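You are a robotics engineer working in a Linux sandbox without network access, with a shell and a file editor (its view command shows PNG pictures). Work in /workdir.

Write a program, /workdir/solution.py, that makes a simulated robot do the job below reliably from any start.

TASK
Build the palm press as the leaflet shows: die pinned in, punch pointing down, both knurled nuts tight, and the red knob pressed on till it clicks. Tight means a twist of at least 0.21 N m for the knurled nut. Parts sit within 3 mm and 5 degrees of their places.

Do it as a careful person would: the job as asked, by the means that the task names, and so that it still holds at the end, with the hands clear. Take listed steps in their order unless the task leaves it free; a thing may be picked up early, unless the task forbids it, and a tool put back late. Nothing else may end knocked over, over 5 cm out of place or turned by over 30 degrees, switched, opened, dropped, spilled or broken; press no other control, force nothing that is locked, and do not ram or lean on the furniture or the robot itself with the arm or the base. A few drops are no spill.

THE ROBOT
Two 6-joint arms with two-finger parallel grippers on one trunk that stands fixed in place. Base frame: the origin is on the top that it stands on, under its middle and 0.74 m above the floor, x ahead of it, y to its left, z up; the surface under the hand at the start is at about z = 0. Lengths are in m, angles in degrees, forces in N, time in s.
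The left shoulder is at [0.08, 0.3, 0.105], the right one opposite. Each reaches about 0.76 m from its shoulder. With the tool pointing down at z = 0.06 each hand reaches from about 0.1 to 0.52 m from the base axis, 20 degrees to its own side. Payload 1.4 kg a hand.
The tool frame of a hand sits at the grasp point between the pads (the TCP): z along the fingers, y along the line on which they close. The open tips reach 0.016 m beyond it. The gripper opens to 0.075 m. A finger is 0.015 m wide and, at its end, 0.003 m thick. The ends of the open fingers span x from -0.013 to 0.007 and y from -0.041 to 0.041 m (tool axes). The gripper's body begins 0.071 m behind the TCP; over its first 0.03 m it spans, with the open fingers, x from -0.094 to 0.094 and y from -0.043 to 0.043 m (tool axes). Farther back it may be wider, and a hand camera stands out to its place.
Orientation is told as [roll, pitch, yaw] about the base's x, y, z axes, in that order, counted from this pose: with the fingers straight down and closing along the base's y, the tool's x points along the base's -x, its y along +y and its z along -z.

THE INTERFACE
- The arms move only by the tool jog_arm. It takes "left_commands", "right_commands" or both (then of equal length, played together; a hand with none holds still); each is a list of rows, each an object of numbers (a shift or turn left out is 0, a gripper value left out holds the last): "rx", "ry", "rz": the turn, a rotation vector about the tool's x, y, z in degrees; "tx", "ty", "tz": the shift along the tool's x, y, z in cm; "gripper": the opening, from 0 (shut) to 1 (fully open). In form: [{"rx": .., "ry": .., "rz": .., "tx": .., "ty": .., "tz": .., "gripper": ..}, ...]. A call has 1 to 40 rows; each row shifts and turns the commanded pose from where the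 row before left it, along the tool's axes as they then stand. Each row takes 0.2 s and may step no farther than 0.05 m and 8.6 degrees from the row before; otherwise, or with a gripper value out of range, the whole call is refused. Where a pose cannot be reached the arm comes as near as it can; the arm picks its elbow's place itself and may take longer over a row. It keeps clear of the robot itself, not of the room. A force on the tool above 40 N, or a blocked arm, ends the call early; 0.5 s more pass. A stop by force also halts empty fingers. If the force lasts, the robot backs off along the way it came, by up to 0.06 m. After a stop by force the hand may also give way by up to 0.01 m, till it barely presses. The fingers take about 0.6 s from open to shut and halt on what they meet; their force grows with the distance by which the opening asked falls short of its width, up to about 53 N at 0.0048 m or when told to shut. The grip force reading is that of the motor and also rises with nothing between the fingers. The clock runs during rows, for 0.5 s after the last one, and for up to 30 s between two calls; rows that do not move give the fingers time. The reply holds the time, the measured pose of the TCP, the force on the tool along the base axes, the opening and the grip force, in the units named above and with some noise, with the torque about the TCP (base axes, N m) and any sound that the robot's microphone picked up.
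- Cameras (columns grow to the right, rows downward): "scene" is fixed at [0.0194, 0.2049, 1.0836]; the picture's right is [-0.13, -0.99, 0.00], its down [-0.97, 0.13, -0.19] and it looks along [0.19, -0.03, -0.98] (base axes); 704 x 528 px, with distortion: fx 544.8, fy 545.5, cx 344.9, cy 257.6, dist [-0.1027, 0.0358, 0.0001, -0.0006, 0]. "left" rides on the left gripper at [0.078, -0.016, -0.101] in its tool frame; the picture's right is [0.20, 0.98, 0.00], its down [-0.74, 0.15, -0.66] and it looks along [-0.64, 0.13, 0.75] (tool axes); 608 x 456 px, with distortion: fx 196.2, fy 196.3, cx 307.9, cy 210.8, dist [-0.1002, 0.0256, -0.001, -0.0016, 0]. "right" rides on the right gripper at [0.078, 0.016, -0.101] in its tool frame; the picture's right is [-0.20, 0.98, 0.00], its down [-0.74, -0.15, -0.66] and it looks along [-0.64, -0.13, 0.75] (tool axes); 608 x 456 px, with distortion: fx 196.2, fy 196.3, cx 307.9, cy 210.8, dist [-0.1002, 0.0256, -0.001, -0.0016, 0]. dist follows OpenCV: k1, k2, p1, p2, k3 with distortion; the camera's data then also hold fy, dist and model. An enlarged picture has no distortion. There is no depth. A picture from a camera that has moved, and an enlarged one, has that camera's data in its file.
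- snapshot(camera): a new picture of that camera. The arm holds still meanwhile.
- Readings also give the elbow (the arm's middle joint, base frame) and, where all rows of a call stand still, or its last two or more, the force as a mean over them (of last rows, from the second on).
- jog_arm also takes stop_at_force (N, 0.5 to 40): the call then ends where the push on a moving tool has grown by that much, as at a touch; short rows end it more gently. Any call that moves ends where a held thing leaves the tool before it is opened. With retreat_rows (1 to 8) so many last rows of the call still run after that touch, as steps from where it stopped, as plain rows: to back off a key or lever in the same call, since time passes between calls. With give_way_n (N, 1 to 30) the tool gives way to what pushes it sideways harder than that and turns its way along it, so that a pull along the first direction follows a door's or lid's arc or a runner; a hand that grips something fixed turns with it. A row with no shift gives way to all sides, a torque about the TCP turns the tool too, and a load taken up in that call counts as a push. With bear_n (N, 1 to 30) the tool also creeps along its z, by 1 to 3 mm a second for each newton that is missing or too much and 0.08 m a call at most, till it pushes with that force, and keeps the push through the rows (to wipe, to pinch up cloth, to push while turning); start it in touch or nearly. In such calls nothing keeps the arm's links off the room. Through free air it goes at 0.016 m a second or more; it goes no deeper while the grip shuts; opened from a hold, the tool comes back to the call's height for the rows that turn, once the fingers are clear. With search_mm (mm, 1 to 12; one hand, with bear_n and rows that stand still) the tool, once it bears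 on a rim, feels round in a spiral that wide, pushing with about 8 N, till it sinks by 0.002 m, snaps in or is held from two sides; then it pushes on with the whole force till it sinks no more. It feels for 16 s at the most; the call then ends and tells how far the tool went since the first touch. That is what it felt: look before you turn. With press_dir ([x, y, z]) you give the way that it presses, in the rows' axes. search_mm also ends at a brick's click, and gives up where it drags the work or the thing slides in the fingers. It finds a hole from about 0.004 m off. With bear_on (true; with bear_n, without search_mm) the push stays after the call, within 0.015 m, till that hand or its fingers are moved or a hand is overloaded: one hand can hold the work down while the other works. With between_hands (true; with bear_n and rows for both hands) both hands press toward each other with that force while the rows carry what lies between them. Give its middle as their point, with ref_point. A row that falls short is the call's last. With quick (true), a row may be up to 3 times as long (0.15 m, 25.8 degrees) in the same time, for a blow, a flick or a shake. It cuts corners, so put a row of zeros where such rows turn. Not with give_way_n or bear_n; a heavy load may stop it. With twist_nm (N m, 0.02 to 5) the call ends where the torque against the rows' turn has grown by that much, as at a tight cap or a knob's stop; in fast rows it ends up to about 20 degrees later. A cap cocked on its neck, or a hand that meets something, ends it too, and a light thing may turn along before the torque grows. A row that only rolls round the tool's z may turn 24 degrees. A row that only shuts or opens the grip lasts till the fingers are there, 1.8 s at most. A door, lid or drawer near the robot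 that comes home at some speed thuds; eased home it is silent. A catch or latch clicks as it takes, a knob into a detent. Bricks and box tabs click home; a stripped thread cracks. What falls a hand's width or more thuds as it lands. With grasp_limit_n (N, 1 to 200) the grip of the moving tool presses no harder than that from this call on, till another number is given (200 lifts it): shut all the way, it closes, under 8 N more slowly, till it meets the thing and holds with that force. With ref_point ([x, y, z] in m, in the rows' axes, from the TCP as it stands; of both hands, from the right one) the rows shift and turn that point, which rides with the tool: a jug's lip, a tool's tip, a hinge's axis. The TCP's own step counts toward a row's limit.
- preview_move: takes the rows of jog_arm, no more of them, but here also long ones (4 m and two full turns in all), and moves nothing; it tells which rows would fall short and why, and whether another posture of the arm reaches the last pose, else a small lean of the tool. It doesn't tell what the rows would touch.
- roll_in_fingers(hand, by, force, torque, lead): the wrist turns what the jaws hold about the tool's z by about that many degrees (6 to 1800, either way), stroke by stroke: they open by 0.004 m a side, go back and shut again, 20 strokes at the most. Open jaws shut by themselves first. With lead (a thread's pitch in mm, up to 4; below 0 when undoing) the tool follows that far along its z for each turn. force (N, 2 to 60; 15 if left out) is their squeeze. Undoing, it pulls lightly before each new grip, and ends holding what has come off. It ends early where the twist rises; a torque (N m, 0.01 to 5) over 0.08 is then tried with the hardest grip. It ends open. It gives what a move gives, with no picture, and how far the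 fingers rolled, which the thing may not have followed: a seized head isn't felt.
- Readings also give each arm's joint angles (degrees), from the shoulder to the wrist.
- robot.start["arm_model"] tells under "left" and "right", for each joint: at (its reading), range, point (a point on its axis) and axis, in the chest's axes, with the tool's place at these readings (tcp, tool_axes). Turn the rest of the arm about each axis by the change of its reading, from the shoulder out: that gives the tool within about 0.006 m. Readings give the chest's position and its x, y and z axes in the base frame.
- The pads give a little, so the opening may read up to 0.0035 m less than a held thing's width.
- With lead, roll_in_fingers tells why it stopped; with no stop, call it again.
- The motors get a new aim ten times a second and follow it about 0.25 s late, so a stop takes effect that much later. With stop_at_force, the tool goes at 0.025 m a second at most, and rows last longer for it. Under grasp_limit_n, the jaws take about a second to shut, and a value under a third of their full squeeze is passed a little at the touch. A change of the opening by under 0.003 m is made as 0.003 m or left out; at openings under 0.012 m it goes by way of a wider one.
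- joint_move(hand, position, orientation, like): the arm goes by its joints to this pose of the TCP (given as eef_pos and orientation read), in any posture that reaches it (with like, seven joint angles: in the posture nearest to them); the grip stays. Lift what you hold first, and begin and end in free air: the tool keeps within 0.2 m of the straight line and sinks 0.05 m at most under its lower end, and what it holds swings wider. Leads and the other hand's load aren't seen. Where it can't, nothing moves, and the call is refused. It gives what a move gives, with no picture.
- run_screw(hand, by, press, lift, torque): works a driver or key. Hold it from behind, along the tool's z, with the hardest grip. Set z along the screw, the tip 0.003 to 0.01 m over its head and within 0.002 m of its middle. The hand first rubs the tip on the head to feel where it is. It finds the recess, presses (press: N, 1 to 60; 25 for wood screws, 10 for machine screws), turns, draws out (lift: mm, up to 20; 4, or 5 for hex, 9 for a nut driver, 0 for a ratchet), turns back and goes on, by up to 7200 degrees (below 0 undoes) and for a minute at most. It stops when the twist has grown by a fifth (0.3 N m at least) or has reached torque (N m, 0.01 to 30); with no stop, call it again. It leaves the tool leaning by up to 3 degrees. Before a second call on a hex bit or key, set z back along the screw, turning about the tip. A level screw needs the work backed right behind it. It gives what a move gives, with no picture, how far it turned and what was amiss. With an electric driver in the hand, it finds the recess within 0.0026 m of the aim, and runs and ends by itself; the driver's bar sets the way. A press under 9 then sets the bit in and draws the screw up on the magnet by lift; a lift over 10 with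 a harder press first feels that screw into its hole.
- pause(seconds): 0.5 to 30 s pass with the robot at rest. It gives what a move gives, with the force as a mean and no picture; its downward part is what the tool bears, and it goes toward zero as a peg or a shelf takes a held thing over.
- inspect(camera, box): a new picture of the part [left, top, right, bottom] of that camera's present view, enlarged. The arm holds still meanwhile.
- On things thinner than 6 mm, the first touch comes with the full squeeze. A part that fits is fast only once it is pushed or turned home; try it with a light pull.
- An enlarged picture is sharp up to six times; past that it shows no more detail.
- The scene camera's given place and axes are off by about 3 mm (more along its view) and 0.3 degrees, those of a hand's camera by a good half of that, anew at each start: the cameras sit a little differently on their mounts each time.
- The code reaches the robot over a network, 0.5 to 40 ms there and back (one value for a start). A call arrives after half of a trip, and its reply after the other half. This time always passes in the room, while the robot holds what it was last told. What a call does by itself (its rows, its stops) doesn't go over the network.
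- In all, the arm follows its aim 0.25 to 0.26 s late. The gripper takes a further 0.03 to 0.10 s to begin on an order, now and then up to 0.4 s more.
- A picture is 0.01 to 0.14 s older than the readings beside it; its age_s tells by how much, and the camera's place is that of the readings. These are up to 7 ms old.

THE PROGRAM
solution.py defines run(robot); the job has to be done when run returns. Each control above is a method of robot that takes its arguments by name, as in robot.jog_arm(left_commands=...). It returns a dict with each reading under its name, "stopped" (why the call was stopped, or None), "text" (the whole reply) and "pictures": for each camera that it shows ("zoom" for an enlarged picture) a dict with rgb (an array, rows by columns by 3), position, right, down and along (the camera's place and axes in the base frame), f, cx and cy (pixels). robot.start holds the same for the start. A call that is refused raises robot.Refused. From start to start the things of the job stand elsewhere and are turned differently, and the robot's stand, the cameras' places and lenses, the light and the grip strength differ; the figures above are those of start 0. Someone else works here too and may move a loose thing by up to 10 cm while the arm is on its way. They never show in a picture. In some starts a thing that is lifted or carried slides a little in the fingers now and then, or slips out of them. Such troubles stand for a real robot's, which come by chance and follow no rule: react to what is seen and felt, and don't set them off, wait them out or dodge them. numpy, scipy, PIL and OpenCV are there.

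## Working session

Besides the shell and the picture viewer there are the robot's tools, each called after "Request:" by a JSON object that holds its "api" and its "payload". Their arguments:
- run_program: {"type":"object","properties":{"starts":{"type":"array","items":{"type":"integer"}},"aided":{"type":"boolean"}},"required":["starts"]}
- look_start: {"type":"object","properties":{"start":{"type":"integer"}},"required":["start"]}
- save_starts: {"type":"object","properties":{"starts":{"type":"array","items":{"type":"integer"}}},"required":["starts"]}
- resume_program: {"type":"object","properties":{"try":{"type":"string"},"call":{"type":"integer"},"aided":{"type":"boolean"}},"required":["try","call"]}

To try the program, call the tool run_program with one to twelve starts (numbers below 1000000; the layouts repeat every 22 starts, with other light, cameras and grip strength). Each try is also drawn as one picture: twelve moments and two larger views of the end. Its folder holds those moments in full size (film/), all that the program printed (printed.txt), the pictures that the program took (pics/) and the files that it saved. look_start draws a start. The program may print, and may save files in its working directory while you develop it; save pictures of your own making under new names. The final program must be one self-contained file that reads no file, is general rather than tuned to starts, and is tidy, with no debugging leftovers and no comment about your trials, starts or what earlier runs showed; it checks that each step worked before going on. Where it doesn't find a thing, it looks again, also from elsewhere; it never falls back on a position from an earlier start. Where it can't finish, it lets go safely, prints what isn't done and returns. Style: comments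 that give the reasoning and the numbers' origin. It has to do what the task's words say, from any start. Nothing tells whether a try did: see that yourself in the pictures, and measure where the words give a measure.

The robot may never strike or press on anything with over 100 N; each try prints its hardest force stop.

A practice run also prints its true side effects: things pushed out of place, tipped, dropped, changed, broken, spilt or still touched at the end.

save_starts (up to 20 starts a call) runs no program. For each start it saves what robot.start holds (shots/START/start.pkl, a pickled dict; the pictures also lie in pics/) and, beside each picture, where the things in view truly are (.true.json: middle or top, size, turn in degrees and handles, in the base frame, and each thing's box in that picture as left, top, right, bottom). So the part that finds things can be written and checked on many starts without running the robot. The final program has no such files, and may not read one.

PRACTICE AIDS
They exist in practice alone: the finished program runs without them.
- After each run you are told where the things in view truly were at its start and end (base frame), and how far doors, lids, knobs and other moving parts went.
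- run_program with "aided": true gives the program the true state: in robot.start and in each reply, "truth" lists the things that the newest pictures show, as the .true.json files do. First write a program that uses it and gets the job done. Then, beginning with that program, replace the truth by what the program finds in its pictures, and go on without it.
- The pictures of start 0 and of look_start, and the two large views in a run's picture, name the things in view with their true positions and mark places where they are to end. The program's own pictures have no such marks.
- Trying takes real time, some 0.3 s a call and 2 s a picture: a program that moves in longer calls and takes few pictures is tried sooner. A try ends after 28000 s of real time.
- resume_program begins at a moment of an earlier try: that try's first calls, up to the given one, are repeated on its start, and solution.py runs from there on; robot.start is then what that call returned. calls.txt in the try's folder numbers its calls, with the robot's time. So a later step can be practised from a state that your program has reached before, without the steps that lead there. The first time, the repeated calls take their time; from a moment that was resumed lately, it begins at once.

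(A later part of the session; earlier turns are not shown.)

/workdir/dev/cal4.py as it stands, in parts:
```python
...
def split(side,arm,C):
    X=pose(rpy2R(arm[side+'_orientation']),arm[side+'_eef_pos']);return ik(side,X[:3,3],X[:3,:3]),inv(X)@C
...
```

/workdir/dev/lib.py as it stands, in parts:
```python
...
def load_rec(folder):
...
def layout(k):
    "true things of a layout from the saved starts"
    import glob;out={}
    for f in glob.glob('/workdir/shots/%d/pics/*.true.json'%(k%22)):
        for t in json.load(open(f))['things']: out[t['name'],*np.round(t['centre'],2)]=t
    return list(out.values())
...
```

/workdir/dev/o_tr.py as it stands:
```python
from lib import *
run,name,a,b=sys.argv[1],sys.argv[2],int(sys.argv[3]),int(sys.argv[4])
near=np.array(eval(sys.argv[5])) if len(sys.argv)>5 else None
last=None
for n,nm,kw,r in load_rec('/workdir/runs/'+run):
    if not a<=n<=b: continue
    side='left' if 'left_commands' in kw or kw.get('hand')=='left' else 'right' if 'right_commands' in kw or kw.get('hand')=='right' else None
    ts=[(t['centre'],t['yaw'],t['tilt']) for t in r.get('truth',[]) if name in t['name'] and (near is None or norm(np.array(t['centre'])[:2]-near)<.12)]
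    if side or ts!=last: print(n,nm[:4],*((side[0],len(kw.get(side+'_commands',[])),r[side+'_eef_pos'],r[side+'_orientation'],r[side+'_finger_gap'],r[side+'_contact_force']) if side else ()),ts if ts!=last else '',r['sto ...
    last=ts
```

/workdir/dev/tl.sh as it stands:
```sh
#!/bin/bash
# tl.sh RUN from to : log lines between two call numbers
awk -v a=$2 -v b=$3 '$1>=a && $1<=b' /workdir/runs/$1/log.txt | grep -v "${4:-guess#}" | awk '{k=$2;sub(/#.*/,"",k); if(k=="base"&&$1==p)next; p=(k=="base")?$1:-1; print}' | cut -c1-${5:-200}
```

```bash
cd /workdir/dev; ./tl.sh 030_start45 0 260 "guess#\|base#\|leaflet" 190 | tail -50; python3 o_tr.py 030_start45 die 95 175 | cut -c1-200 | tail -50
```

```text
60 lookout  side=left q=[  56.    7.   68.   84.   90. -102.] gain=169 of=485 lack=['die', 'spring', 'knob', 'wooden rest']
73 lookout  side=left q=[-14. -23. 104.  84.  90.  51.] gain=114 of=313 lack=['knob', 'wooden rest']
80 lookout  side=right q=[-57. -25. 106.  84.  90.  51.] gain=95 of=247 lack=['wooden rest']
99 lookout  side=left q=[ -25.  -24.  107.   84.   90. -100.] gain=68 of=151 lack=[]
99 state  x=(0,)
99 =====plan die merit=123.39 at=[255.09 395.7    9.87] lean=1 how=('left', 0, -10, 77, -11, -180, 0) release=0.00
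101 lying#92 die merit=0.88 ag=0.88 moved=[ 0.55 -0.77  1.05  0.23 -0.07 -0.01] at=[255.63 394.9   10.98]
103 lying#93 die merit=0.88 ag=0.82 moved=[ 0.76 -1.21  1.07 -0.28  0.16 -0.24] at=[256.49 393.72  11.97]
107 shut  gap=43.9mm force=59.50 aim=[-0.57 -0.17 -0.16 -0.12 -0.04  0.17] pulled=[-0.49 -0.89 -1.33 -0.1   0.01  0.2 ]
108 held#94 die ag=0.83 moved=[-0.63  0.92  0.05  0.18 -0.01  0.23] grip=[-16.34   0.03  10.12]
109 seating  merit=110.61 release=0.00
112 held#95 die ag=0.27 moved=[-1.15  0.27 -1.02 -0.53  1.11  0.48] grip=[-17.42  -0.2   10.63]
112 slid#96 die ag=0.79 moved=[ 2.3  -0.1  -6.28 -0.21 -3.05  0.19] grip=[-15.99   0.14  17.49]
118 lower  aim=74.5mm off=[ 0.26 -1.92  0.96 -0.19  0.16 -0.02] force=[1.9, -3.3, -1.1] push=0.6mm
119 lower  aim=60.4mm off=[-0.11 -0.68 -1.01  0.1   0.27  0.01] force=[2.4, -3.0, -0.8] push=-0.7mm
120 lower  aim=44.4mm off=[ 0.02 -0.17 -1.48 -0.1   0.16  0.09] force=[1.1, -4.0, -1.7] push=-2.1mm
121 lower  aim=27.9mm off=[-0.34  0.82 -2.48  0.1   0.07  0.01] force=[-1.1, 0.4, -1.6] push=4.8mm
122 lower  aim=10.5mm off=[ 1.01 -1.48  2.11 -0.09 -0.04  0.09] force=[0.0, -0.4, 0.2] push=7.0mm
123 lower  aim=9.5mm off=[0.3  0.12 0.76 0.11 0.07 0.02] force=[-0.2, -1.5, -1.6] push=4.3mm
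124 held#100 die ag=0.76 moved=[ 0.98  0.05 -2.8  -0.27 -3.01  0.03] grip=[-16.01   0.09  21.17]
124 slid#101 die ag=0.76 moved=[ 0.98  0.05 -2.8  -0.27 -3.01  0.03] grip=[-16.01   0.09  21.17]
129 TROUBLE  why=the left arm stopped: out of reach
130 seating  merit=0 release=None
131 TROUBLE  why=the left arm stopped: stopped in row 13 (left hand): the held thing left the tool; the commanded pose is now the measured one
138 lookout  side=right q=[46. 11. 70. 84. 90. 52.] gain=27 of=29 lack=['die']
146 lookout  side=right q=[ 43.  10.  70.  84.  90. -95.] gain=10 of=10 lack=['die']
154 lookout  side=left q=[ 23.  11.  71.  84.  90. -42.] gain=32 of=32 lack=['die']
157 lookout  side=left q=[-28.   8.  71.  84.  90.   3.] gain=16 of=24 lack=['die']
164 lookout  side=right q=[ 91. -24. 107.  84.  90. 102.] gain=8 of=16 lack=['die']
169 lookout  side=right q=[  87.    8.   73.   84.   90. -107.] gain=16 of=24 lack=['die']
179 lookout  side=left q=[ -3.  12.  71.  84.  90. -99.] gain=8 of=8 lack=['die']
190 lookout  side=left q=[-14. -26. 105.  84.  90. 109.] gain=24 of=24 lack=['die']
194 lookout  side=left q=[-43.  11.  71.  84.  90.  44.] gain=48 of=48 lack=['die']
203 lookout  side=left q=[ 2. 13. 68. 84. 90. -1.] gain=8 of=8 lack=['die']
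206 lookout  side=left q=[ 66.  10.  68.  84.  90. -97.] gain=138 of=452 lack=['die']
214 lookout  side=left q=[-13. -25. 105.  84.  90.  50.] gain=114 of=322 lack=['die']
220 lookout  side=right q=[-46.   9.  73.  84.  90.  56.] gain=86 of=224 lack=['die']
230 lookout  side=left q=[-12. -27. 102.  84.  90.  95.] gain=44 of=138 lack=['die']
238 lookout  side=right q=[ 30. -23. 102.  84.  90. -48.] gain=39 of=118 lack=['die']
247 lookout  side=left q=[ 11. -23. 107.  84.  90.  50.] gain=42 of=103 lack=['die']
254 lookout  side=left q=[ -82.    8.   68.   84.   90. -106.] gain=37 of=85 lack=['die']
95 insp [([0.254, 0.39, 0.01], 166.0, 0), ([0.322, 0.125, 0.018], 93.0, 0)] 
100 jog_ l 27 [0.2524, 0.3785, 0.0711] [-0.2, 12.8, 79.3] 0.058 [0.4, -0.2, 1.7]  
102 jog_ l 4 [0.2551, 0.378, 0.0477] [0.1, 12.9, 79.7] 0.058 [-0.5, 0.4, 1.1]  
104 jog_ l 5 [0.2555, 0.3765, 0.03] [-0.3, 12.7, 79.1] 0.058 [-0.1, 0.2, 2.1]  
105 jog_ l 3 [0.2553, 0.3766, 0.0283] [-0.4, 12.9, 79.4] 0.058 [0.2, -1.2, 1.7]  
106 jog_ l 3 [0.2545, 0.3757, 0.0269] [-0.3, 12.9, 79.3] 0.047 [0.8, 1.1, 0.7]  
107 jog_ l 5 [0.2548, 0.3757, 0.027] [-0.4, 13.0, 79.6] 0.0439 [0.4, -0.6, 2.4] [([0.253, 0.39, 0.01], 166.0, 0), ([0.322, 0.125, 0.018], 93.0, 0)] 
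109 jog_ l 10 [0.2534, 0.3741, 0.0703] [0.4, 13.6, 79.8] 0.0439 [0.6, 0.4, -5.3] [([0.251, 0.389, 0.053], 166.0, 1), ([0.322, 0.125, 0.018], 93.0, 0)] 
110 jog_ l 40 [0.2548, 0.0462, 0.2951] [25.2, 14.2, -171.7] 0.0437 [0.6, 2.9, -7.6] [([0.244, 0.033, 0.279], -91.0, 26), ([0.322, 0.125, 0.018], 93.0, 0)] 
111 jog_ l 10 [0.2924, -0.0135, 0.1364] [1.0, 8.4, -177.6] 0.0437 [-2.2, 2.4, -3.1] [([0.279, -0.021, 0.119], -90.0, 4), ([0.322, 0.125, 0.018], 93.0, 0)] 
116 jog_ l 4 [0.2999, -0.0145, 0.1446] [1.5, 6.2, -177.0] 0.0437 [-4.1, 5.2, -5.2] [([0.286, -0.022, 0.128], -90.0, 2), ([0.322, 0.125, 0.018], 93.0, 0)] 
117 jog_ l 3 [0.2964, -0.0124, 0.142] [0.6, 5.2, -177.4] 0.0437 [-2.4, 4.1, -5.3] [([0.282, -0.02, 0.125], -90.0, 1), ([0.322, 0.125, 0.018], 93.0, 0)] 
118 jog_ l 7 [0.2965, -0.0143, 0.128] [1.0, 5.0, -177.3] 0.0437 [1.9, -3.3, -1.1] [([0.282, -0.022, 0.111], -90.0, 1), ([0.322, 0.125, 0.018], 93.0, 0)] 
119 jog_ l 8 [0.296, -0.0132, 0.112] [0.7, 4.9, -177.3] 0.0437 [2.4, -3.0, -0.8] [([0.282, -0.02, 0.095], -90.0, 1), ([0.322, 0.125, 0.018], 93.0, 0)] 
120 jog_ l 8 [0.2959, -0.0126, 0.0955] [0.9, 5.0, -177.2] 0.0437 [1.1, -4.0, -1.7] [([0.282, -0.02, 0.074], -90.0, 3), ([0.322, 0.125, 0.018], 93.0, 0)] 
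121 jog_ l 8 [0.2953, -0.0117, 0.078] [0.7, 5.1, -177.3] 0.0437 [-1.1, 0.4, -1.6] [([0.282, -0.019, 0.056], -90.0, 3), ([0.322, 0.125, 0.018], 93.0, 0)] 
122 jog_ l 8 [0.2965, -0.0139, 0.0651] [0.9, 5.2, -177.2] 0.0437 [0.0, -0.4, 0.2] [([0.283, -0.021, 0.044], -90.0, 3), ([0.322, 0.125, 0.018], 93.0, 0)] 
123 jog_ l 4 [0.2958, -0.0124, 0.0628] [0.7, 5.1, -177.3] 0.0437 [-0.2, -1.5, -1.6] [([0.282, -0.019, 0.041], -90.0, 3), ([0.322, 0.125, 0.018], 93.0, 0)] 
128 jog_ l 3 [0.2959, -0.0148, 0.065] [0.5, 2.2, -177.1] 0.0437 [-2.8, 2.8, -3.6] [([0.281, -0.022, 0.044], -90.0, 0), ([0.322, 0.125, 0.018], 93.0, 0)] 
129 jog_ l 3 [0.2959, -0.0148, 0.065] [0.5, 2.2, -177.1] 0.0437 [-1.6, 2.6, -3.8]  
130 join l 0 [0.2946, -0.0147, 0.0634] [0.4, 1.7, -177.2] 0.0437 [-1.1, 2.0, -2.7] [([0.28, -0.021, 0.042], -90.0, 1), ([0.322, 0.125, 0.018], 93.0, 0)] 
131 jog_ l 32 [0.3788, 0.1111, 0.2423] [21.2, 11.5, -140.8] 0.0369 [0.3, 0.4, 0.7] [([0.495, 0.001, 0.033], 30.0, 52), ([0.322, 0.125, 0.018], 93.0, 0)] stopped in row 13 (left hand): the held thing l
132 jog_ l 28 [0.2929, 0.4083, 0.306] [-0.5, -35.1, 25.0] 0.0369 [1.0, -0.8, 1.1]  
133 jog_ r 21 [0.2696, -0.0293, 0.2283] [13.1, -9.9, -7.0] 0.0751 [-1.5, -2.8, -3.4]  
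139 jog_ r 25 [0.3568, -0.0814, 0.2283] [-14.2, 1.3, 137.7] 0.0751 [0.0, 1.8, 1.8]  
147 jog_ r 27 [0.2929, -0.4098, 0.3062] [0.1, -35.0, -24.9] 0.0751 [3.4, 0.7, 3.7]  
148 jog_ l 17 [0.3751, 0.1996, 0.2162] [8.8, -10.8, -65.1] 0.0749 [-3.9, 2.1, -3.8]  
155 jog_ l 18 [0.3375, 0.4497, 0.2309] [-0.3, -17.3, 31.1] 0.0749 [3.4, 1.0, 3.1]  
158 jog_ l 8 [0.2935, 0.409, 0.3041] [-0.1, -34.6, 25.5] 0.0749 [2.4, 1.7, 2.4]  
159 jog_ r 26 [0.015, -0.0854, 0.2082] [13.6, 2.8, -11.6] 0.0751 [1.0, 1.3, 2.0]  
165 jog_ r 40 [0.1212, 0.0628, 0.2384] [-15.2, 4.3, -166.9] 0.0751 [-1.4, -5.0, -4.4]  
166 jog_ r 2 [0.1212, 0.0628, 0.2384] [-15.2, 4.3, -166.9] 0.0751 [0.4, -4.0, -2.8]  
170 jog_ r 35 [0.2914, -0.4087, 0.3024] [-0.6, -34.8, -24.9] 0.0751 [-0.2, 1.4, 1.1]  
171 jog_ l 22 [0.4271, 0.359, 0.2233] [13.5, 1.7, -96.0] 0.0749 [-0.9, 0.4, 0.0]  
```

```bash
cd /workdir/dev; for r in 79 70 77 76; do echo "=== $r"; grep -B3 -A1 "not where it was seen\|no grip brings" /workdir/runs/030_start$r/log.txt | grep -v "guess#\|base#" | cut -c1-190; done
```

```text
=== 79
538 lying#305 ram plate merit=0.44 ag=0.80 moved=[-0.98 -0.33  2.45 -0.95 -0.18 -0.68] at=[340.44 298.82  18.57]
540 lying#307 ram plate merit=0.40 ag=0.41 moved=[-2.13  5.96  0.65 -0.01  0.12 -0.44] at=[338.46 304.8   19.23]
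540 TROUBLE  why=the ram plate is not where it was seen
--
619 state  x=(7,)
619 =====plan spacer merit=294.96 at=[-42.54 569.4   10.77] lean=90 how=('left', 0, 47, 179, -43, 60, 180) release=5.6mm
622 lying#346 spacer merit=0.45 ag=179.7mm moved=[24.33  9.59  2.39 -0.   -0.04 -2.39] at=[-18.19 579.58  13.15]
622 TROUBLE  why=the spacer is not where it was seen
--
928 lookout  side=right q=[-50.  10.  67.  84.  90. -92.] gain=24 of=64 lack=['spacer']
928 =====plan spacer merit=268.17 at=[-15.82 557.22  10.76] lean=90 how=('left', 0, 47, 43, -43, 45, 0) release=0.00
931 lying#676 spacer merit=69.7mm ag=35.5mm moved=[-12.67  -9.35   0.24   0.08  -0.08   0.29] at=[-28.44 547.82  10.97]
931 TROUBLE  why=the spacer is not where it was seen
--
1652 after#1327 knurled nut ag=0.60 off=[ 0.31  0.5  -1.   -0.05  0.18  0.  ] shown=0.95
1652 state  x=(11,)
1652 =====plan knurled nut merit=0.00 at=[ 436.08 -210.07   11.81] lean=43 how=None release=0.00
1652 TROUBLE  why=no grip brings the knurled nut to its place
1652 =====plan knurled nut merit=4.61 at=[398.06  80.93  11.45] lean=49 how=('right', 0, -20, 162, -69, -94, 0) release=0.00
1652 =====relay knurled nut merit=821.91 at=[398.06  80.93  11.45] lean=49 how=('right', 0, 30, -18, 35, 12, 44) release=0.00
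1654 lying#1328 knurled nut merit=148.4mm ag=127.3mm moved=[33.58  1.26 -0.2   0.55  0.66 -0.22] at=[431.71  82.11  11.16]
1654 TROUBLE  why=the knurled nut is not where it was seen
--
1686 =====plan knurled nut merit=0.00 at=[ 434.62 -238.84   12.21] lean=38 how=None release=0.00
1686 =====relay knurled nut merit=177.50 at=[ 434.62 -238.84   12.21] lean=38 how=('right', 0, 47, -2, 41, 28, 44) release=0.00
1688 lying#1371 knurled nut merit=0.46 ag=123.7mm moved=[-6.95  3.97 -0.72  0.76 -0.53 -0.39] at=[ 427.6  -235.     11.54]
1688 TROUBLE  why=the knurled nut is not where it was seen
=== 70
303 =====relay collar merit=977.61 at=[495.75 166.09   9.95] lean=0 how=('left', 0, 10, -15, 10, -15, 0) release=0.00
306 lying#156 collar merit=24.0mm ag=0.00 moved=[ 18.8  -16.22  -0.    -0.     0.     0.  ] at=[514.55 149.88   9.95]
306 TROUBLE  why=the collar is not where it was seen
--
910 after#306 knurled nut ag=0.62 off=[-0.28  0.52 -2.32 -0.17  0.47  0.  ] shown=0.94
910 state  x=(11,)
910 =====plan knurled nut merit=0.00 at=[ 142.01 -286.14    8.8 ] lean=0 how=None release=0.00
910 TROUBLE  why=no grip brings the knurled nut to its place
=== 77
757 =====plan knurled nut merit=3.16 at=[ 491.47 -135.74   12.23] lean=41 how=('right', 0, 30, 1, 71, 91, 0) release=0.00
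757 =====relay knurled nut merit=188.89 at=[ 491.47 -135.74   12.23] lean=41 how=('right', 0, 47, 1, 44, 61, 44) release=0.00
759 lying#275 knurled nut merit=0.46 ag=149.9mm moved=[ -2.78 -11.93  -2.36   0.19   0.7   -0.11] at=[ 488.78 -147.7     9.79]
759 TROUBLE  why=the knurled nut is not where it was seen
=== 76
524 =====plan spring merit=675.42 at=[140.43 -41.66  20.  ] lean=1 how=('left', 0, 30, -75, 29, -60, 0) release=17.4mm
526 lying#225 spring merit=0.44 ag=186.7mm moved=[-8.28 16.51 -0.72 -0.34  0.3  -0.15] at=[132.26 -25.04  19.28]
526 TROUBLE  why=the spring is not where it was seen
--
621 TROUBLE  why=from close by it is a ram plate that leans 148 degrees
621 =====plan ram plate merit=0.00 at=[418.61  89.84  23.36] lean=148 how=None release=0.00
621 TROUBLE  why=no grip brings the ram plate to its place
--
941 =====plan knurled nut merit=7.69 at=[ 507.19 -172.72   12.57] lean=40 how=('right', 0, 30, 1, 70, 83, 0) release=0.00
941 =====relay knurled nut merit=433.05 at=[ 507.19 -172.72   12.57] lean=40 how=('right', 0, 47, 1, 43, 31, 44) release=0.00
943 lying#385 knurled nut merit=0.42 ag=158.1mm moved=[ -1.64 -10.58  -1.98   0.55  -1.98  -0.28] at=[ 505.3  -183.39   10.79]
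943 TROUBLE  why=the knurled nut is not where it was seen
```

```bash
cd /workdir/dev; cat > o_l.py <<'E'
from lib import *
for k in map(int,sys.argv[1:]):
    print(k,k%22,'; '.join('%s %s'%(t['name'].split()[-1],np.round(np.array(t['centre'])[:2]*1000).astype(int)) for t in sorted(layout(k),key=lambda t:t['name'])))
E
python3 o_l.py 79 77 76 70; grep "nut" /workdir/runs/030_start77/log.txt | grep "guess#" | head -20 | cut -c1-200; grep lookout /workdir/runs/030_start79/log.txt | head -8
```

```text
79 13 spool [585 390]; collar [319 265]; die [  97 -103]; crosshead [ 365 -154]; nut [ 406 -369]; nut [ 235 -439]; block [ 229 -225]; rod [ 224 -251]; plate [409 120]; pin [ 304 -298]; knob [ -15 -187]; spacer [ 290 -357]; spacer [   9 -448]; rest [336 107]; spring [181 113]; spring [401 -20]
77 11 spool [635 440]; collar [ 227 -146]; collar [168 -46]; die [284 288]; crosshead [ 445 -240]; nut [ 325 -246]; nut [ 436 -414]; block [ 162 -194]; rod [ 163 -221]; plate [197 153]; pin [383  39]; knob [ 322 -351]; spacer [ 378 -147]; spacer [ 180 -292]; rest [405 190]; spring [349 213]
76 10 collar [219 117]; collar [109 194]; die [112  58]; crosshead [ 414 -378]; nut [ 459 -157]; nut [399 -65]; block [ 236 -284]; rod [ 228 -309]; plate [421  81]; pin [ 263 -461]; knob [ 208 -524]; spacer [ 386 -193]; spacer [ 315 -283]; rest [405 140]; spring [424 304]; spring [463 -70]
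70 4 collar [521 104]; collar [507 166]; die [164   4]; crosshead [ 306 -575]; nut [ 390 -171]; nut [ 157 -287]; leaflet [ 572 -166]; block [ 305 -295]; rod [ 315 -320]; plate [206 207]; pin [ 392 -286]; knob [ 221 -301]; spacer [ 381 -427]; spacer [ 354 -380]; spring [317 145]; spring [127  95]
47 guess#24 knurled nut n=132 best=[(1.42, 'knurled nut'), (1.27, 'ram plate'), (1.23, 'ram plate')] at=[ 482.83 -168.89   16.  ]
48 guess#26 knurled nut n=92 best=[(1.48, 'knurled nut'), (1.21, 'knurled nut'), (0.9, 'knurled nut')] at=[ 488.58 -186.39   16.  ]
49 guess#28 knurled nut n=92 best=[(1.5, 'knurled nut'), (1.42, 'knurled nut'), (0.91, 'knurled nut')] at=[ 488.58 -186.39   16.  ]
50 guess#30 knurled nut n=92 best=[(1.5, 'knurled nut'), (1.41, 'knurled nut'), (0.82, 'knurled nut')] at=[ 488.58 -186.39   16.  ]
51 guess#32 knurled nut n=91 best=[(0.94, 'knurled nut'), (0.94, 'knurled nut'), (0.92, 'knurled nut')] at=[487.02 143.56  10.79]
52 guess#33 knurled nut n=2 best=[(0.43, 'knurled nut')] at=[ 453.57 -298.51   14.  ]
52 guess#34 knurled nut n=91 best=[(0.73, 'knurled nut'), (0.67, 'knurled nut'), (0.66, 'knurled nut')] at=[ 457.09 -302.07   10.79]
53 guess#36 knurled nut n=91 best=[(1.02, 'knurled nut'), (0.66, 'knurled nut'), (0.57, 'knurled nut')] at=[ 369.16 -217.31   10.79]
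54 guess#37 knurled nut n=2 best=[(0.5, 'knurled nut')] at=[485.07  -8.11  14.  ]
54 guess#38 knurled nut n=91 best=[(1.27, 'knurled nut'), (0.75, 'knurled nut'), (0.7, 'knurled nut')] at=[488.89  -8.89  10.79]
55 guess#40 knurled nut n=91 best=[(1.11, 'knurled nut'), (0.65, 'knurled nut'), (0.64, 'knurled nut')] at=[ 364.95 -212.16   10.79]
56 guess#41 knurled nut n=2 best=[(0.51, 'knurled nut'), (0.47, 'spacer')] at=[ 362.3  -209.45   14.  ]
56 guess#42 knurled nut n=91 best=[(1.02, 'knurled nut'), (0.67, 'knurled nut'), (0.65, 'knurled nut')] at=[ 364.95 -212.16   10.79]
57 guess#43 knurled nut n=27 best=[(1.2, 'knurled nut'), (1.18, 'knurled nut'), (0.76, 'knurled nut')] at=[482.88 -20.83  14.52]
75 guess#67 knurled nut n=2 best=[(1.47, 'knurled nut')] at=[ 418.64 -420.97   14.  ]
76 guess#68 knurled nut n=2 best=[(1.53, 'knurled nut')] at=[ 309.05 -251.71   14.  ]
83 guess#74 knurled nut n=96 best=[(0.81, 'knurled nut'), (0.61, 'ram plate')] at=[483.65 109.91  16.  ]
84 guess#76 knurled nut n=91 best=[(0.87, 'knurled nut'), (0.87, 'knurled nut')] at=[555.33 183.67  10.79]
92 guess#84 spacer n=8 best=[(0.83, 'spacer'), (0.66, 'knurled nut')] at=[ 458.29 -665.4    19.  ]
92 guess#85 knurled nut n=163 best=[(0.89, 'knurled nut'), (0.88, 'spacer'), (0.87, 'spacer')] at=[ 456.55 -672.61   16.  ]
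68 lookout  side=right q=[66.  8. 70. 84. 90. 99.] gain=168 of=505 lack=['die pin', 'ram plate', 'spacer', 'push rod', 'pin block']
85 lookout  side=right q=[-14. -26. 106.  84.  90. 103.] gain=139 of=387 lack=['ram plate', 'spacer', 'push rod']
91 lookout  side=left q=[-22.  11.  68.  84.  90.  46.] gain=88 of=256 lack=['ram plate', 'spacer', 'push rod']
102 lookout  side=right q=[-80. -24. 104.  84.  90. -93.] gain=49 of=176 lack=['ram plate', 'spacer']
117 lookout  side=left q=[ 89. -26. 106.  84.  90. 102.] gain=47 of=135 lack=['ram plate', 'spacer']
128 lookout  side=right q=[  -5.   12.   69.   84.   90. -103.] gain=50 of=136 lack=['ram plate', 'spacer']
134 lookout  side=left q=[-14. -23. 104.  84.  90.  51.] gain=31 of=110 lack=['ram plate', 'spacer']
144 lookout  side=right q=[ 15.   8.  69.  84.  90. -91.] gain=28 of=95 lack=['spacer']
```

```bash
cd /workdir/dev; cat > o_l2.py <<'E'
from lib import *
import collections
c=collections.defaultdict(list)
for k in range(22):
    for t in layout(k):
        c[t['name']].append((k,t['tilt'],round(t['centre'][2]*1000),t['centre']))
for n,v in c.items():
    P=np.array([x[3] for x in v])
    print(n,len(v),[(k,t,z) for k,t,z,_ in v if abs(t)>3],'z',sorted(set(x[2] for x in v)),'x',P[:,0].min(),P[:,0].max(),'y',P[:,1].min(),P[:,1].max())
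E
python3 o_l2.py | cut -c1-300; ls /workdir/runs/030_start77/n | head -50 | tr '\n' ' '
```

```text
brass die 22 [] z [10] x 0.097 0.43 y -0.103 0.49
red die pin 21 [] z [18] x 0.115 0.467 y -0.461 0.17
ram plate 22 [(10, 15, 23), (13, 90, 16), (14, 90, 16), (17, 15, 22)] z [16, 19, 22, 23] x 0.167 0.547 y -0.05 0.445
green crosshead 22 [] z [6] x 0.195 0.45 y -0.575 0.061
push rod 22 [] z [49] x 0.125 0.331 y -0.351 -0.039
brass collar 43 [] z [10] x 0.059 0.521 y -0.146 0.507
yellow press spring 41 [] z [20] x 0.073 0.511 y -0.07 0.448
white spacer 44 [] z [14] x 0.009 0.437 y -0.519 0.085
red palm knob 21 [] z [15] x -0.015 0.531 y -0.524 0.033
knurled nut 43 [] z [9] x 0.095 0.533 y -0.52 0.259
wooden rest 20 [] z [12] x 0.336 0.405 y 0.09 0.29
press base 8 [] z [74] x 0.285 0.285 y -0.12 0.08
pin block 14 [] z [11] x 0.162 0.33 y -0.324 -0.155
leaflet 3 [] z [133] x 0.551 0.572 y -0.166 0.166
blue cord spool 4 [] z [45] x 0.585 0.635 y 0.39 0.44
yellow webbing roll 2 [] z [13] x 0.575 0.625 y -0.42 -0.37
001_guess.jpg 002_base.jpg 003_base.jpg 004_base.jpg 005_base.jpg 006_base.jpg 007_base.jpg 008_base.jpg 009_base.jpg 010_base.jpg 011_base.jpg 012_base.jpg 013_base.jpg 014_base.jpg 015_base.jpg 016_base.jpg 017_base.jpg 018_leaflet.jpg 019_guess.jpg 020_guess.jpg 021_guess.jpg 022_guess.jpg 023_guess.jpg 024_guess.jpg 025_guess.jpg 026_guess.jpg 027_guess.jpg 028_guess.jpg 029_guess.jpg 030_guess.jpg 031_guess.jpg 032_guess.jpg 033_guess.jpg 034_guess.jpg 035_guess.jpg 036_guess.jpg 037_guess.jpg 038_guess.jpg 039_guess.jpg 040_guess.jpg 041_guess.jpg 042_guess.jpg 043_guess.jpg 044_guess.jpg 045_guess.jpg 046_guess.jpg 047_guess.jpg 048_guess.jpg 049_guess.jpg 050_guess.jpg 
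```

```bash
cd /workdir/dev; cat mont.py | head -20; grep leaflet /workdir/runs/030_start77/log.txt | cut -c1-150; python3 mont.py /workdir/view/a.png 4 400 /workdir/runs/030_start77/n/0{18,24,26,28,30,36,38,43}_*.jpg
```

```text
import cv2,numpy as np,sys
def mont(paths,out,cols=3,w=None,label=True):
    ims=[cv2.imread(p) if isinstance(p,str) else p for p in paths]
    if w: ims=[cv2.resize(im,(w,int(im.shape[0]*w/im.shape[1])),interpolation=cv2.INTER_AREA if w<im.shape[1] else cv2.INTER_CUBIC) for im in ims]
    H=max(i.shape[0] for i in ims);W=max(i.shape[1] for i in ims)
    rows=(len(ims)+cols-1)//cols
    o=np.zeros((rows*H,cols*W,3),np.uint8)
    for k,im in enumerate(ims):
        im=im.copy()
        if label and isinstance(paths[k],str): cv2.putText(im,paths[k].split('/')[-1][:-4],(4,14),0,0.5,(255,0,255),1)
        o[k//cols*H:k//cols*H+im.shape[0],k%cols*W:k%cols*W+im.shape[1]]=im
    cv2.imwrite(out,o)
if __name__=='__main__':
    mont(sys.argv[4:],sys.argv[1],int(sys.argv[2]),int(sys.argv[3]) or None)
22 leaflet  merit=0.58 at=[400.   100.   133.11] yaw=-30.00
41 leaflet  merit=0.87 at=[568.   -40.   133.11] yaw=0.00
41 leaflet#18 leaflet at=[565.67 -36.91 133.11]
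```

View /workdir/view/a.png

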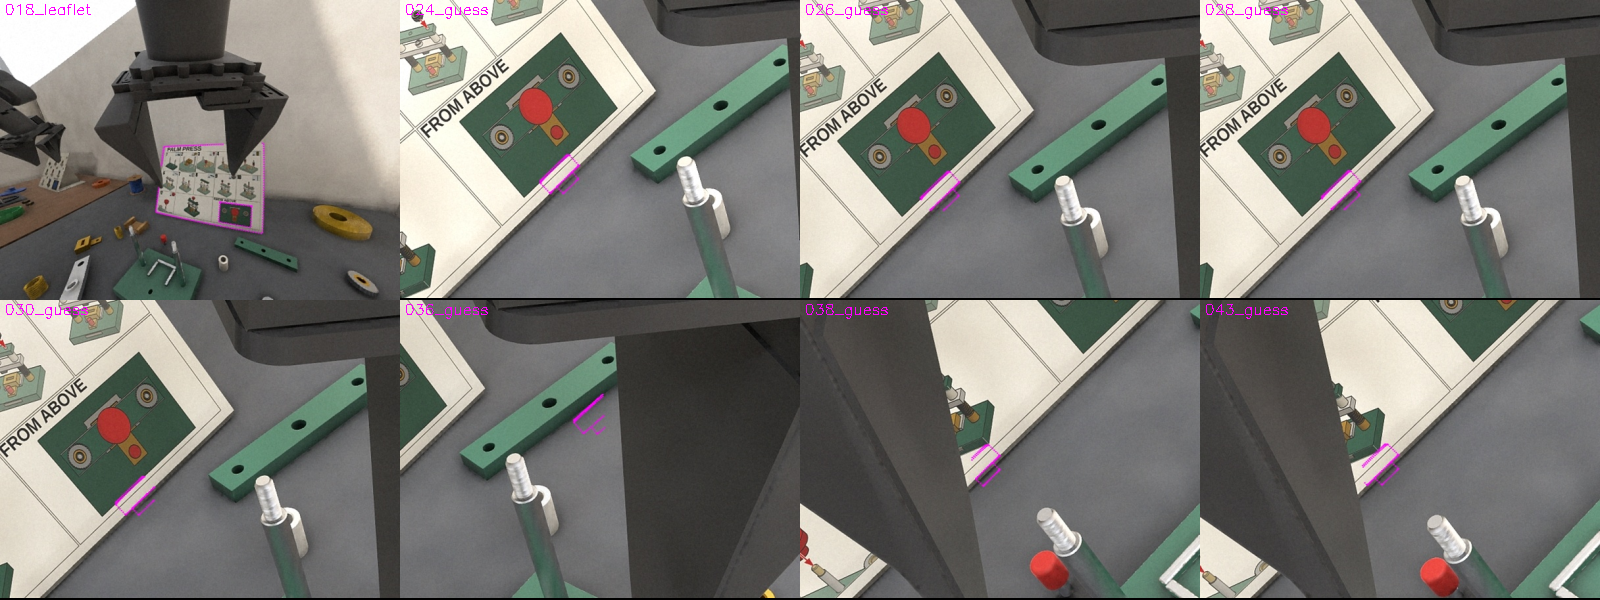

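```bash
cd /workdir/dev; grep -n "TROUBLE\|state" /workdir/runs/030_start76/log.txt | cut -d: -f2- | cut -c1-120 | head -24; python3 - <<'E'
from lib import *
for e in load_rec('/workdir/runs/030_start45'):
    if e[0]==129: print(e[3]['text'][:700])
E
```

```text
115 state  x=(0,)
163 state  x=(1,)
222 state  x=(2,)
270 state  x=(3,)
271 TROUBLE  why=the right arm stopped: out of reach
272 TROUBLE  why=the right arm stopped: out of reach
322 TROUBLE  why=the collar is held up 19 mm over its place
355 state  x=(4,)
393 state  x=(5,)
508 TROUBLE  why=the spring does not go in
513 TROUBLE  why=the left hand is held 8 mm off its aim
526 TROUBLE  why=the spring is not where it was seen
619 state  x=(6,)
621 TROUBLE  why=from close by it is a ram plate that leans 148 degrees
621 TROUBLE  why=no grip brings the ram plate to its place
648 TROUBLE  why=the ram plate is held up 70 mm over its place
691 state  x=(7,)
745 state  x=(8,)
789 state  x=(9,)
822 state  x=(10,)
941 state  x=(11,)
943 TROUBLE  why=the knurled nut is not where it was seen
1058 state  x=(12,)
1110 state  x=(13,)
t: 181.4
left_eef_pos: [0.2959, -0.0148, 0.065]
left_orientation: [0.5, 2.2, -177.1]
left_contact_force: [-1.6, 2.6, -3.8]
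left_torque: [-0.04, -0.06, 0.0]
left_finger_gap: 0.0437
left_grip_force: 58.4
left_joint angles: [59.5, 21.5, 0.0, 93.0, 64.0, 91.7, -117.6]
left_elbow: [0.119, 0.1991, 0.3511]
left hand out of reach, approached as far as the arm can: row 1 (row 1: joint 6 at its end (1 is at the shoulder); short by 0.004 m and 1.0 degrees)
right_eef_pos: [0.2958, -0.4101, 0.304]
right_orientation: [-0.2, -35.2, -24.5]
right_contact_force: [-0.7, 0.5, -1.3]
right_torque: [0.09, 0.02, 0.0]
right_finger_gap: 0.0751
right_grip_force: 0.1
right_joint angles: [-25.0, -12.0, 0.0, 75.7, 81.2, 
```

```bash
cd /workdir/dev; ./tl.sh 030_start76 272 356 "guess#\|base#\|leaflet" 170 | tail -42; ./tl.sh 030_start76 621 660 "guess#\|base#" 170
```

```text
287 shut  gap=20.5mm force=54.00 aim=[-0.42 -0.3  -0.94 -0.02 -0.01  0.12] pulled=[-0.1   0.21 -0.62 -0.21 -0.03 -0.04]
288 held#170 collar ag=0.40 moved=[-1.79  3.23 -0.02 -0.47  0.15 -0.  ] grip=[-3.15 -0.64 13.24]
288 slid#171 collar ag=0.57 moved=[-1.52  2.28 -0.99 -7.05 -3.12 -0.05] grip=[-2.73 -0.49 14.28]
289 seating  merit=355.91 release=11.8mm
291 held#172 collar ag=0.28 moved=[-0.2  -0.66 -0.18 -1.26  1.62 -0.  ] grip=[-2.49 -0.9  14.3 ]
291 slid#173 collar ag=0.65 moved=[-4.37 -2.04  0.33  3.9  -7.66  0.25] grip=[1.39 0.03 9.51]
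296 lower  aim=128.0mm off=[-0.15  0.22 -0.1  -0.12  0.34  0.1 ] force=[1.8, 2.4, 1.0] push=0.2mm
297 held#177 collar ag=0.67 moved=[-1.38 -0.48  0.38 -0.06  0.07  0.  ] grip=[2.26 0.31 8.34]
297 slid#178 collar ag=0.67 moved=[-1.38 -0.48  0.38 -0.06  0.07  0.  ] grip=[2.26 0.31 8.34]
308 start  off=[ 0.17  0.03  0.31  0.08 -0.08 -0.07]
309 lower  aim=122.8mm off=[ 0.5  -0.09 -0.32 -0.03  0.09 -0.17] force=[0.4, 1.7, 1.0] push=-0.4mm
310 lower  aim=118.5mm off=[-0.82 -0.2   0.29 -0.08  0.17  0.23] force=[1.0, 1.2, 1.5] push=-0.1mm
311 lower  aim=107.0mm off=[-0.24 -0.55 -0.12 -0.09  0.05 -0.14] force=[1.7, 2.2, 1.9] push=-0.1mm
312 lower  aim=102.9mm off=[-0.03  0.75  1.87  0.23 -0.34  0.03] force=[1.0, 0.3, 1.2] push=1.9mm
313 lower  aim=100.8mm off=[ 0.73  0.24  3.22  0.22 -0.47  0.07] force=[0.3, 1.0, 5.1] push=7.1mm
316 felt  off=[-1.29 -0.31 92.72  3.15 -9.1  -3.28] text=None
317 lower  aim=77.7mm off=[-1.51 -1.01 -1.36 -0.06  0.31 -0.31] force=[-2.5, 0.5, -3.5] push=-1.3mm
318 lower  aim=61.4mm off=[-1.8  -0.54 -1.18 -0.44  0.78  0.02] force=[-1.4, -0.8, 1.4] push=3.6mm
319 lower  aim=45.2mm off=[-1.07 -1.54 -0.63 -0.32  0.26  0.1 ] force=[-0.5, -0.5, 1.1] push=3.6mm
320 lower  aim=29.5mm off=[-1.72  0.15 -1.11 -0.26  0.19  0.1 ] force=[-0.3, -1.8, 1.6] push=2.5mm
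321 lower  aim=13.4mm off=[-0.96 -0.59  7.07  0.03  0.01 -0.07] force=[-4.5, -1.8, 10.8] push=9.6mm
322 lower  aim=11.8mm off=[-0.82 -0.52  7.44  0.29 -0.42 -0.07] force=[-9.1, -5.3, 17.8] push=16.9mm
322 TROUBLE  why=the collar is held up 19 mm over its place
324 seating  merit=866.48 release=29.6mm
326 held#182 collar ag=0.70 moved=[-0.26 -0.41  0.08 -0.64  0.9   0.  ] grip=[2.4  0.1  8.13]
331 lower  aim=128.0mm off=[0.24 0.17 1.03 0.05 0.09 0.06] force=[1.8, 1.8, 1.5] push=1.2mm
332 held#186 collar ag=0.69 moved=[ 0.1   0.31 -0.1  -0.02  0.05  0.  ] grip=[2.27 0.32 8.36]
336 start  off=[ 0.02 -0.34 -0.34 -0.06  0.18 -0.03]
337 lower  aim=122.2mm off=[0.13 0.87 0.52 0.05 0.01 0.07] force=[1.4, 2.1, 1.4] push=0.7mm
338 lower  aim=118.7mm off=[-0.01 -1.62 -0.42 -0.23 -0.27 -0.25] force=[2.2, 1.0, 0.9] push=0.3mm
339 lower  aim=107.0mm off=[ 0.47 -0.62 -1.04 -0.16 -0.23 -0.19] force=[0.3, 0.2, 1.3] push=2.8mm
340 lower  aim=102.0mm off=[ 0.63  0.7   2.36  0.21 -0.12  0.14] force=[-0.3, 0.2, 2.9] push=5.3mm
341 lower  aim=100.3mm off=[ 0.87  0.41  3.91  0.27 -0.21  0.04] force=[-1.0, 0.7, 6.4] push=9.1mm
344 felt  off=[-1.48  0.31 93.3   3.2  -9.49 -4.01] text=None
345 lower  aim=78.3mm off=[-1.2  -0.59 -1.92 -0.3   0.17 -0.42] force=[-3.7, -1.3, -2.4] push=-1.7mm
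346 lower  aim=61.4mm off=[-1.27 -1.08 -1.37 -0.27  0.51  0.47] force=[-1.0, -0.3, 2.7] push=2.6mm
347 lower  aim=45.0mm off=[-1.76 -0.19 -0.42 -0.27  0.52  0.37] force=[-0.8, -1.0, 2.0] push=2.3mm
348 lower  aim=29.6mm off=[-1.35 -0.96 -2.26 -0.02  0.44 -0.1 ] force=[0.0, -0.7, 1.8] push=0.7mm
348 down  by=27.3mm
355 after#193 collar ag=0.75 off=[ 0.17 -0.53 -0.23 -0.16  0.1  -0.  ] shown=0.73
355 state  x=(4,)
355 =====plan spring merit=807.63 at=[453.66 -64.24  20.04] lean=0 how=('right', 0, 20, 30, 20, 45, 0) release=17.4mm
621 lying#294 ram plate merit=0.39 ag=97.3mm moved=[ 0.05  3.36  4.34 -1.3   0.21 -0.19] at=[419.02  90.38  20.34]
621 TROUBLE  why=from close by it is a ram plate that leans 148 degrees
621 =====plan ram plate merit=0.00 at=[418.61  89.84  23.36] lean=148 how=None release=0.00
621 TROUBLE  why=no grip brings the ram plate to its place
629 lookout  side=left q=[  0.   8.  67.  84.  90. -50.] gain=37 of=39 lack=[]
629 =====plan ram plate merit=658.48 at=[415.47  85.49  21.17] lean=15 how=('left', 0, 20, -73, 35, -90, 0) release=0.00
631 lying#307 ram plate merit=0.63 ag=0.87 moved=[-0.84 -2.35  1.53 -0.35  0.14 -0.32] at=[414.65  83.25  22.73]
633 lying#309 ram plate merit=0.71 ag=0.79 moved=[ 0.61  0.36  0.02  0.06 -0.39  0.  ] at=[415.13  83.59  22.75]
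637 shut  gap=31.6mm force=53.00 aim=[ 0.06 -0.43 -0.61 -0.2  -0.19 -0.01] pulled=[ 0.11  0.51 -0.57  0.19  0.05 -0.  ]
638 held#310 ram plate ag=0.64 moved=[ 0.41 -0.62 -0.11 -0.09  0.37 -0.05] grip=[ 1.22  0.21 10.46]
639 seating  merit=763.42 release=0.00
641 held#311 ram plate ag=0.68 moved=[-0.23  1.19  0.22  0.07 -0.19  0.07] grip=[ 2.05 -0.08  9.61]
647 lower  aim=68.0mm off=[ 0.34 -0.15  2.29 -0.2  -0.44  0.08] force=[1.5, -0.9, -1.3] push=-0.7mm
648 lower  aim=68.0mm off=[ 0.58  0.41  1.81 -0.1  -0.36  0.02] force=[0.7, -0.2, -1.1] push=7.4mm
648 TROUBLE  why=the ram plate is held up 70 mm over its place
650 seating  merit=774.44 release=0.00
653 held#315 ram plate ag=0.68 moved=[ 0.02  0.01  0.03 -0.01 -0.03  0.  ] grip=[ 2.05 -0.07  9.58]
658 lower  aim=68.0mm off=[-0.19  0.01  0.39 -0.33 -0.04  0.01] force=[4.0, -3.3, 0.8] push=-3.2mm
659 held#319 ram plate ag=0.69 moved=[ 0.06 -0.18 -0.07 -0.01 -0.09  0.01] grip=[ 1.94 -0.04  9.74]
```

```bash
cd /workdir/dev; python3 - <<'E'
from lib import *
import glob,collections
for d in sorted(glob.glob('/workdir/runs/030_*')):
    kind=None;out=[];cnt=0
    for l in open(d+'/log.txt'):
        w=l.split()
        if w[1]=='state':
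            if kind is not None: out.append('%d'%cnt)
            kind=w[2];cnt=0
        if w[1]=='felt': cnt+=1
    out.append(str(cnt))
    b=[(t['centre'],t['yaw']) for e in load_rec(d) for t in e[3].get('truth',[]) if t['name']=='press base']
    print(d[-2:],' '.join(out),b[0],b[-1])
E
echo die pin c c s s ram sp sp cr n n rod knob; ./tl.sh 030_start76 400 440 "guess#" 150 | head -30
```

```text
45 0 ([0.285, -0.02, 0.074], -90.0) ([0.285, -0.02, 0.074], -90.0)
70 0 0 3 1 8 1 0 0 0 0 0 0 0 0 ([0.285, -0.12, 0.074], -90.0) ([0.285, -0.12, 0.074], -90.0)
71 1 0 1 0 ([0.285, -0.02, 0.074], -90.0) ([0.285, -0.02, 0.074], -90.0)
72 0 0 0 0 0 0 0 0 0 0 ([0.285, 0.08, 0.074], -90.0) ([0.285, 0.08, 0.074], -90.0)
73 0 ([0.285, -0.02, 0.074], -90.0) ([0.285, -0.02, 0.074], -90.0)
74 3 0 0 0 0 1 0 0 0 0 0 0 0 0 ([0.285, 0.03, 0.074], -90.0) ([0.285, 0.03, 0.074], -90.0)
75 1 0 0 1 0 0 0 1 1 0 0 0 0 0 ([0.285, 0.03, 0.074], -90.0) ([0.285, 0.03, 0.074], -90.0)
76 0 1 0 2 0 4 0 1 1 0 0 0 1 0 ([0.285, -0.07, 0.074], -90.0) ([0.285, -0.07, 0.074], -90.0)
77 1 0 0 2 0 1 0 1 1 3 0 0 1 0 ([0.285, -0.02, 0.074], -90.0) ([0.285, -0.02, 0.074], -90.0)
79 0 2 0 0 0 0 0 0 0 0 0 0 0 0 ([0.235, -0.07, 0.074], -90.0) ([0.235, -0.07, 0.074], -90.0)
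80 0 0 1 1 4 0 0 1 1 0 0 0 0 0 ([0.285, 0.03, 0.074], -90.0) ([0.285, 0.03, 0.074], -90.0)
83 0 3 0 1 0 0 ([0.235, 0.03, 0.074], -90.0) ([0.235, 0.03, 0.074], -90.0)
die pin c c s s ram sp sp cr n n rod knob
409 shut  gap=20.0mm force=52.40 aim=[-1.94 -0.75 -1.33 -0.1   0.31 -0.18] pulled=[ 0.09  0.29  0.1  -0.09 -0.01  0.17]
414 lower  aim=5.5mm off=[ 0.62 -1.16  2.66 -0.12  0.18  0.47] force=[-0.2, -0.8, 2.3] push=6.7mm
417 =====plan spring merit=688.52 at=[140.69  38.88  20.  ] lean=0 how=('left', 0, 30, -75, 30, -60, 0) release=11.6mm
419 lying#210 spring merit=0.93 ag=0.52 moved=[-1.63  0.16  1.16 -0.02 -0.1   0.01] at=[139.02  39.05  21.16]
421 lying#212 spring merit=0.87 ag=0.25 moved=[-0.77  2.6  -0.65  0.2   0.17 -0.  ] at=[138.31  41.58  20.51]
425 shut  gap=20.0mm force=52.30 aim=[-0.35 -0.41 -0.67  0.11  0.14  0.01] pulled=[ 0.03  1.13 -2.34  0.38  0.11  0.11]
426 seating  merit=723.73 release=17.4mm
430 base#213 press base ag=0.69 moved=[-0.03  0.7  -0.45  0.07 -0.01 -0.8 ]
432 lower  aim=108.0mm off=[ 0.45 -0.99 -2.67  0.07  0.16 -0.  ] force=[2.7, -6.4, 4.5] push=-3.4mm
435 base#216 press base ag=0.68 moved=[ 0.13 -0.07 -0.25  0.05  0.05 -0.08]
```

```bash
cd /workdir/dev; grep -h "lying#.* spring" /workdir/runs/030_start{70,76,80,74}/log.txt | cut -c1-130; python3 mont.py /workdir/view/a.png 3 520 /workdir/runs/030_start76/n/{210,212}_*.jpg $(grep "lying#.* spring" /workdir/runs/030_start70/log.txt | head -2 | sed 's/.*lying#\([0-9]*\).*/\/workdir\/runs\/030_start70\/n\/\1_lying.jpg/') $(grep "lying#.* spring" /workdir/runs/030_start80/log.txt | head -2 | sed 's/.*lying#\([0-9]*\).*/\/workdir\/runs\/030_start80\/n\/\1_lying.jpg/')
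```

```text
362 lying#189 spring merit=0.90 ag=0.61 moved=[-0.02 -1.78  1.06 -0.03 -0.59 -0.03] at=[304.87 143.95  21.05]
364 lying#191 spring merit=0.82 ag=0.31 moved=[-3.28  0.08 -1.07  0.33  0.19 -0.03] at=[301.66 143.92  19.98]
529 lying#220 spring merit=0.86 ag=0.56 moved=[ 0.61 -0.49 -2.73  0.07 -0.1   0.  ] at=[114.42  96.4   17.41]
531 lying#222 spring merit=0.81 ag=0.39 moved=[ 3.28 -2.15 -0.7  -0.08  0.16  0.1 ] at=[117.75  94.28  16.71]
357 lying#194 spring merit=0.88 ag=0.59 moved=[ 2.57 -3.2   0.71 -0.15 -0.34 -0.02] at=[456.12 -67.39  20.76]
359 lying#196 spring merit=0.90 ag=0.50 moved=[-0.13  0.03 -0.05 -0.05  0.13 -0.01] at=[456.03 -67.34  20.7 ]
396 lying#207 spring merit=0.91 ag=0.56 moved=[ 1.3  -2.9   1.37  0.29 -0.14  0.04] at=[416.04 305.56  21.43]
398 lying#209 spring merit=0.89 ag=0.48 moved=[ 1.04  0.84 -0.56 -0.09  0.05  0.04] at=[417.1  306.42  20.87]
419 lying#210 spring merit=0.93 ag=0.52 moved=[-1.63  0.16  1.16 -0.02 -0.1   0.01] at=[139.02  39.05  21.16]
421 lying#212 spring merit=0.87 ag=0.25 moved=[-0.77  2.6  -0.65  0.2   0.17 -0.  ] at=[138.31  41.58  20.51]
526 lying#225 spring merit=0.44 ag=186.7mm moved=[-8.28 16.51 -0.72 -0.34  0.3  -0.15] at=[132.26 -25.04  19.28]
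569 lying#283 spring merit=0.87 ag=0.63 moved=[0.13 1.29 0.92 1.06 0.68 0.36] at=[130.78 -26.55  11.38]
571 lying#284 spring merit=0.86 ag=0.49 moved=[ 0.86  0.48 -0.92  0.3   0.18  0.44] at=[131.51 -26.16  10.59]
319 lying#136 spring merit=0.90 ag=0.48 moved=[-0.62  1.13  1.49  0.06 -0.15  0.03] at=[278.28 169.07  21.65]
321 lying#138 spring merit=0.88 ag=0.46 moved=[-0.5   0.24 -0.66 -0.07 -0.02  0.05] at=[277.77 169.34  20.99]
418 lying#161 spring merit=0.85 ag=0.60 moved=[-0.46  1.39  0.13  0.25 -0.11  0.01] at=[313.63 222.17  20.42]
420 lying#163 spring merit=0.80 ag=0.46 moved=[ 0.9  -0.51 -0.24  0.12  0.   -0.03] at=[314.53 221.62  20.18]
362 lying#154 spring merit=0.91 ag=0.50 moved=[ 0.84  3.39 -0.21  0.31 -0.6   0.06] at=[409.22 151.84  19.83]
364 lying#156 spring merit=0.90 ag=0.45 moved=[ 0.29 -0.65 -0.26  0.24  0.01 -0.22] at=[409.51 151.11  19.58]
402 lying#167 spring merit=0.90 ag=0.51 moved=[-1.27 -0.95 -1.18 -0.06 -0.46  0.03] at=[208.72  95.51  19.02]
404 lying#169 spring merit=0.81 ag=0.42 moved=[-1.28 -0.43  0.08  0.1  -0.04 -0.01] at=[207.43  95.05  19.1 ]
```

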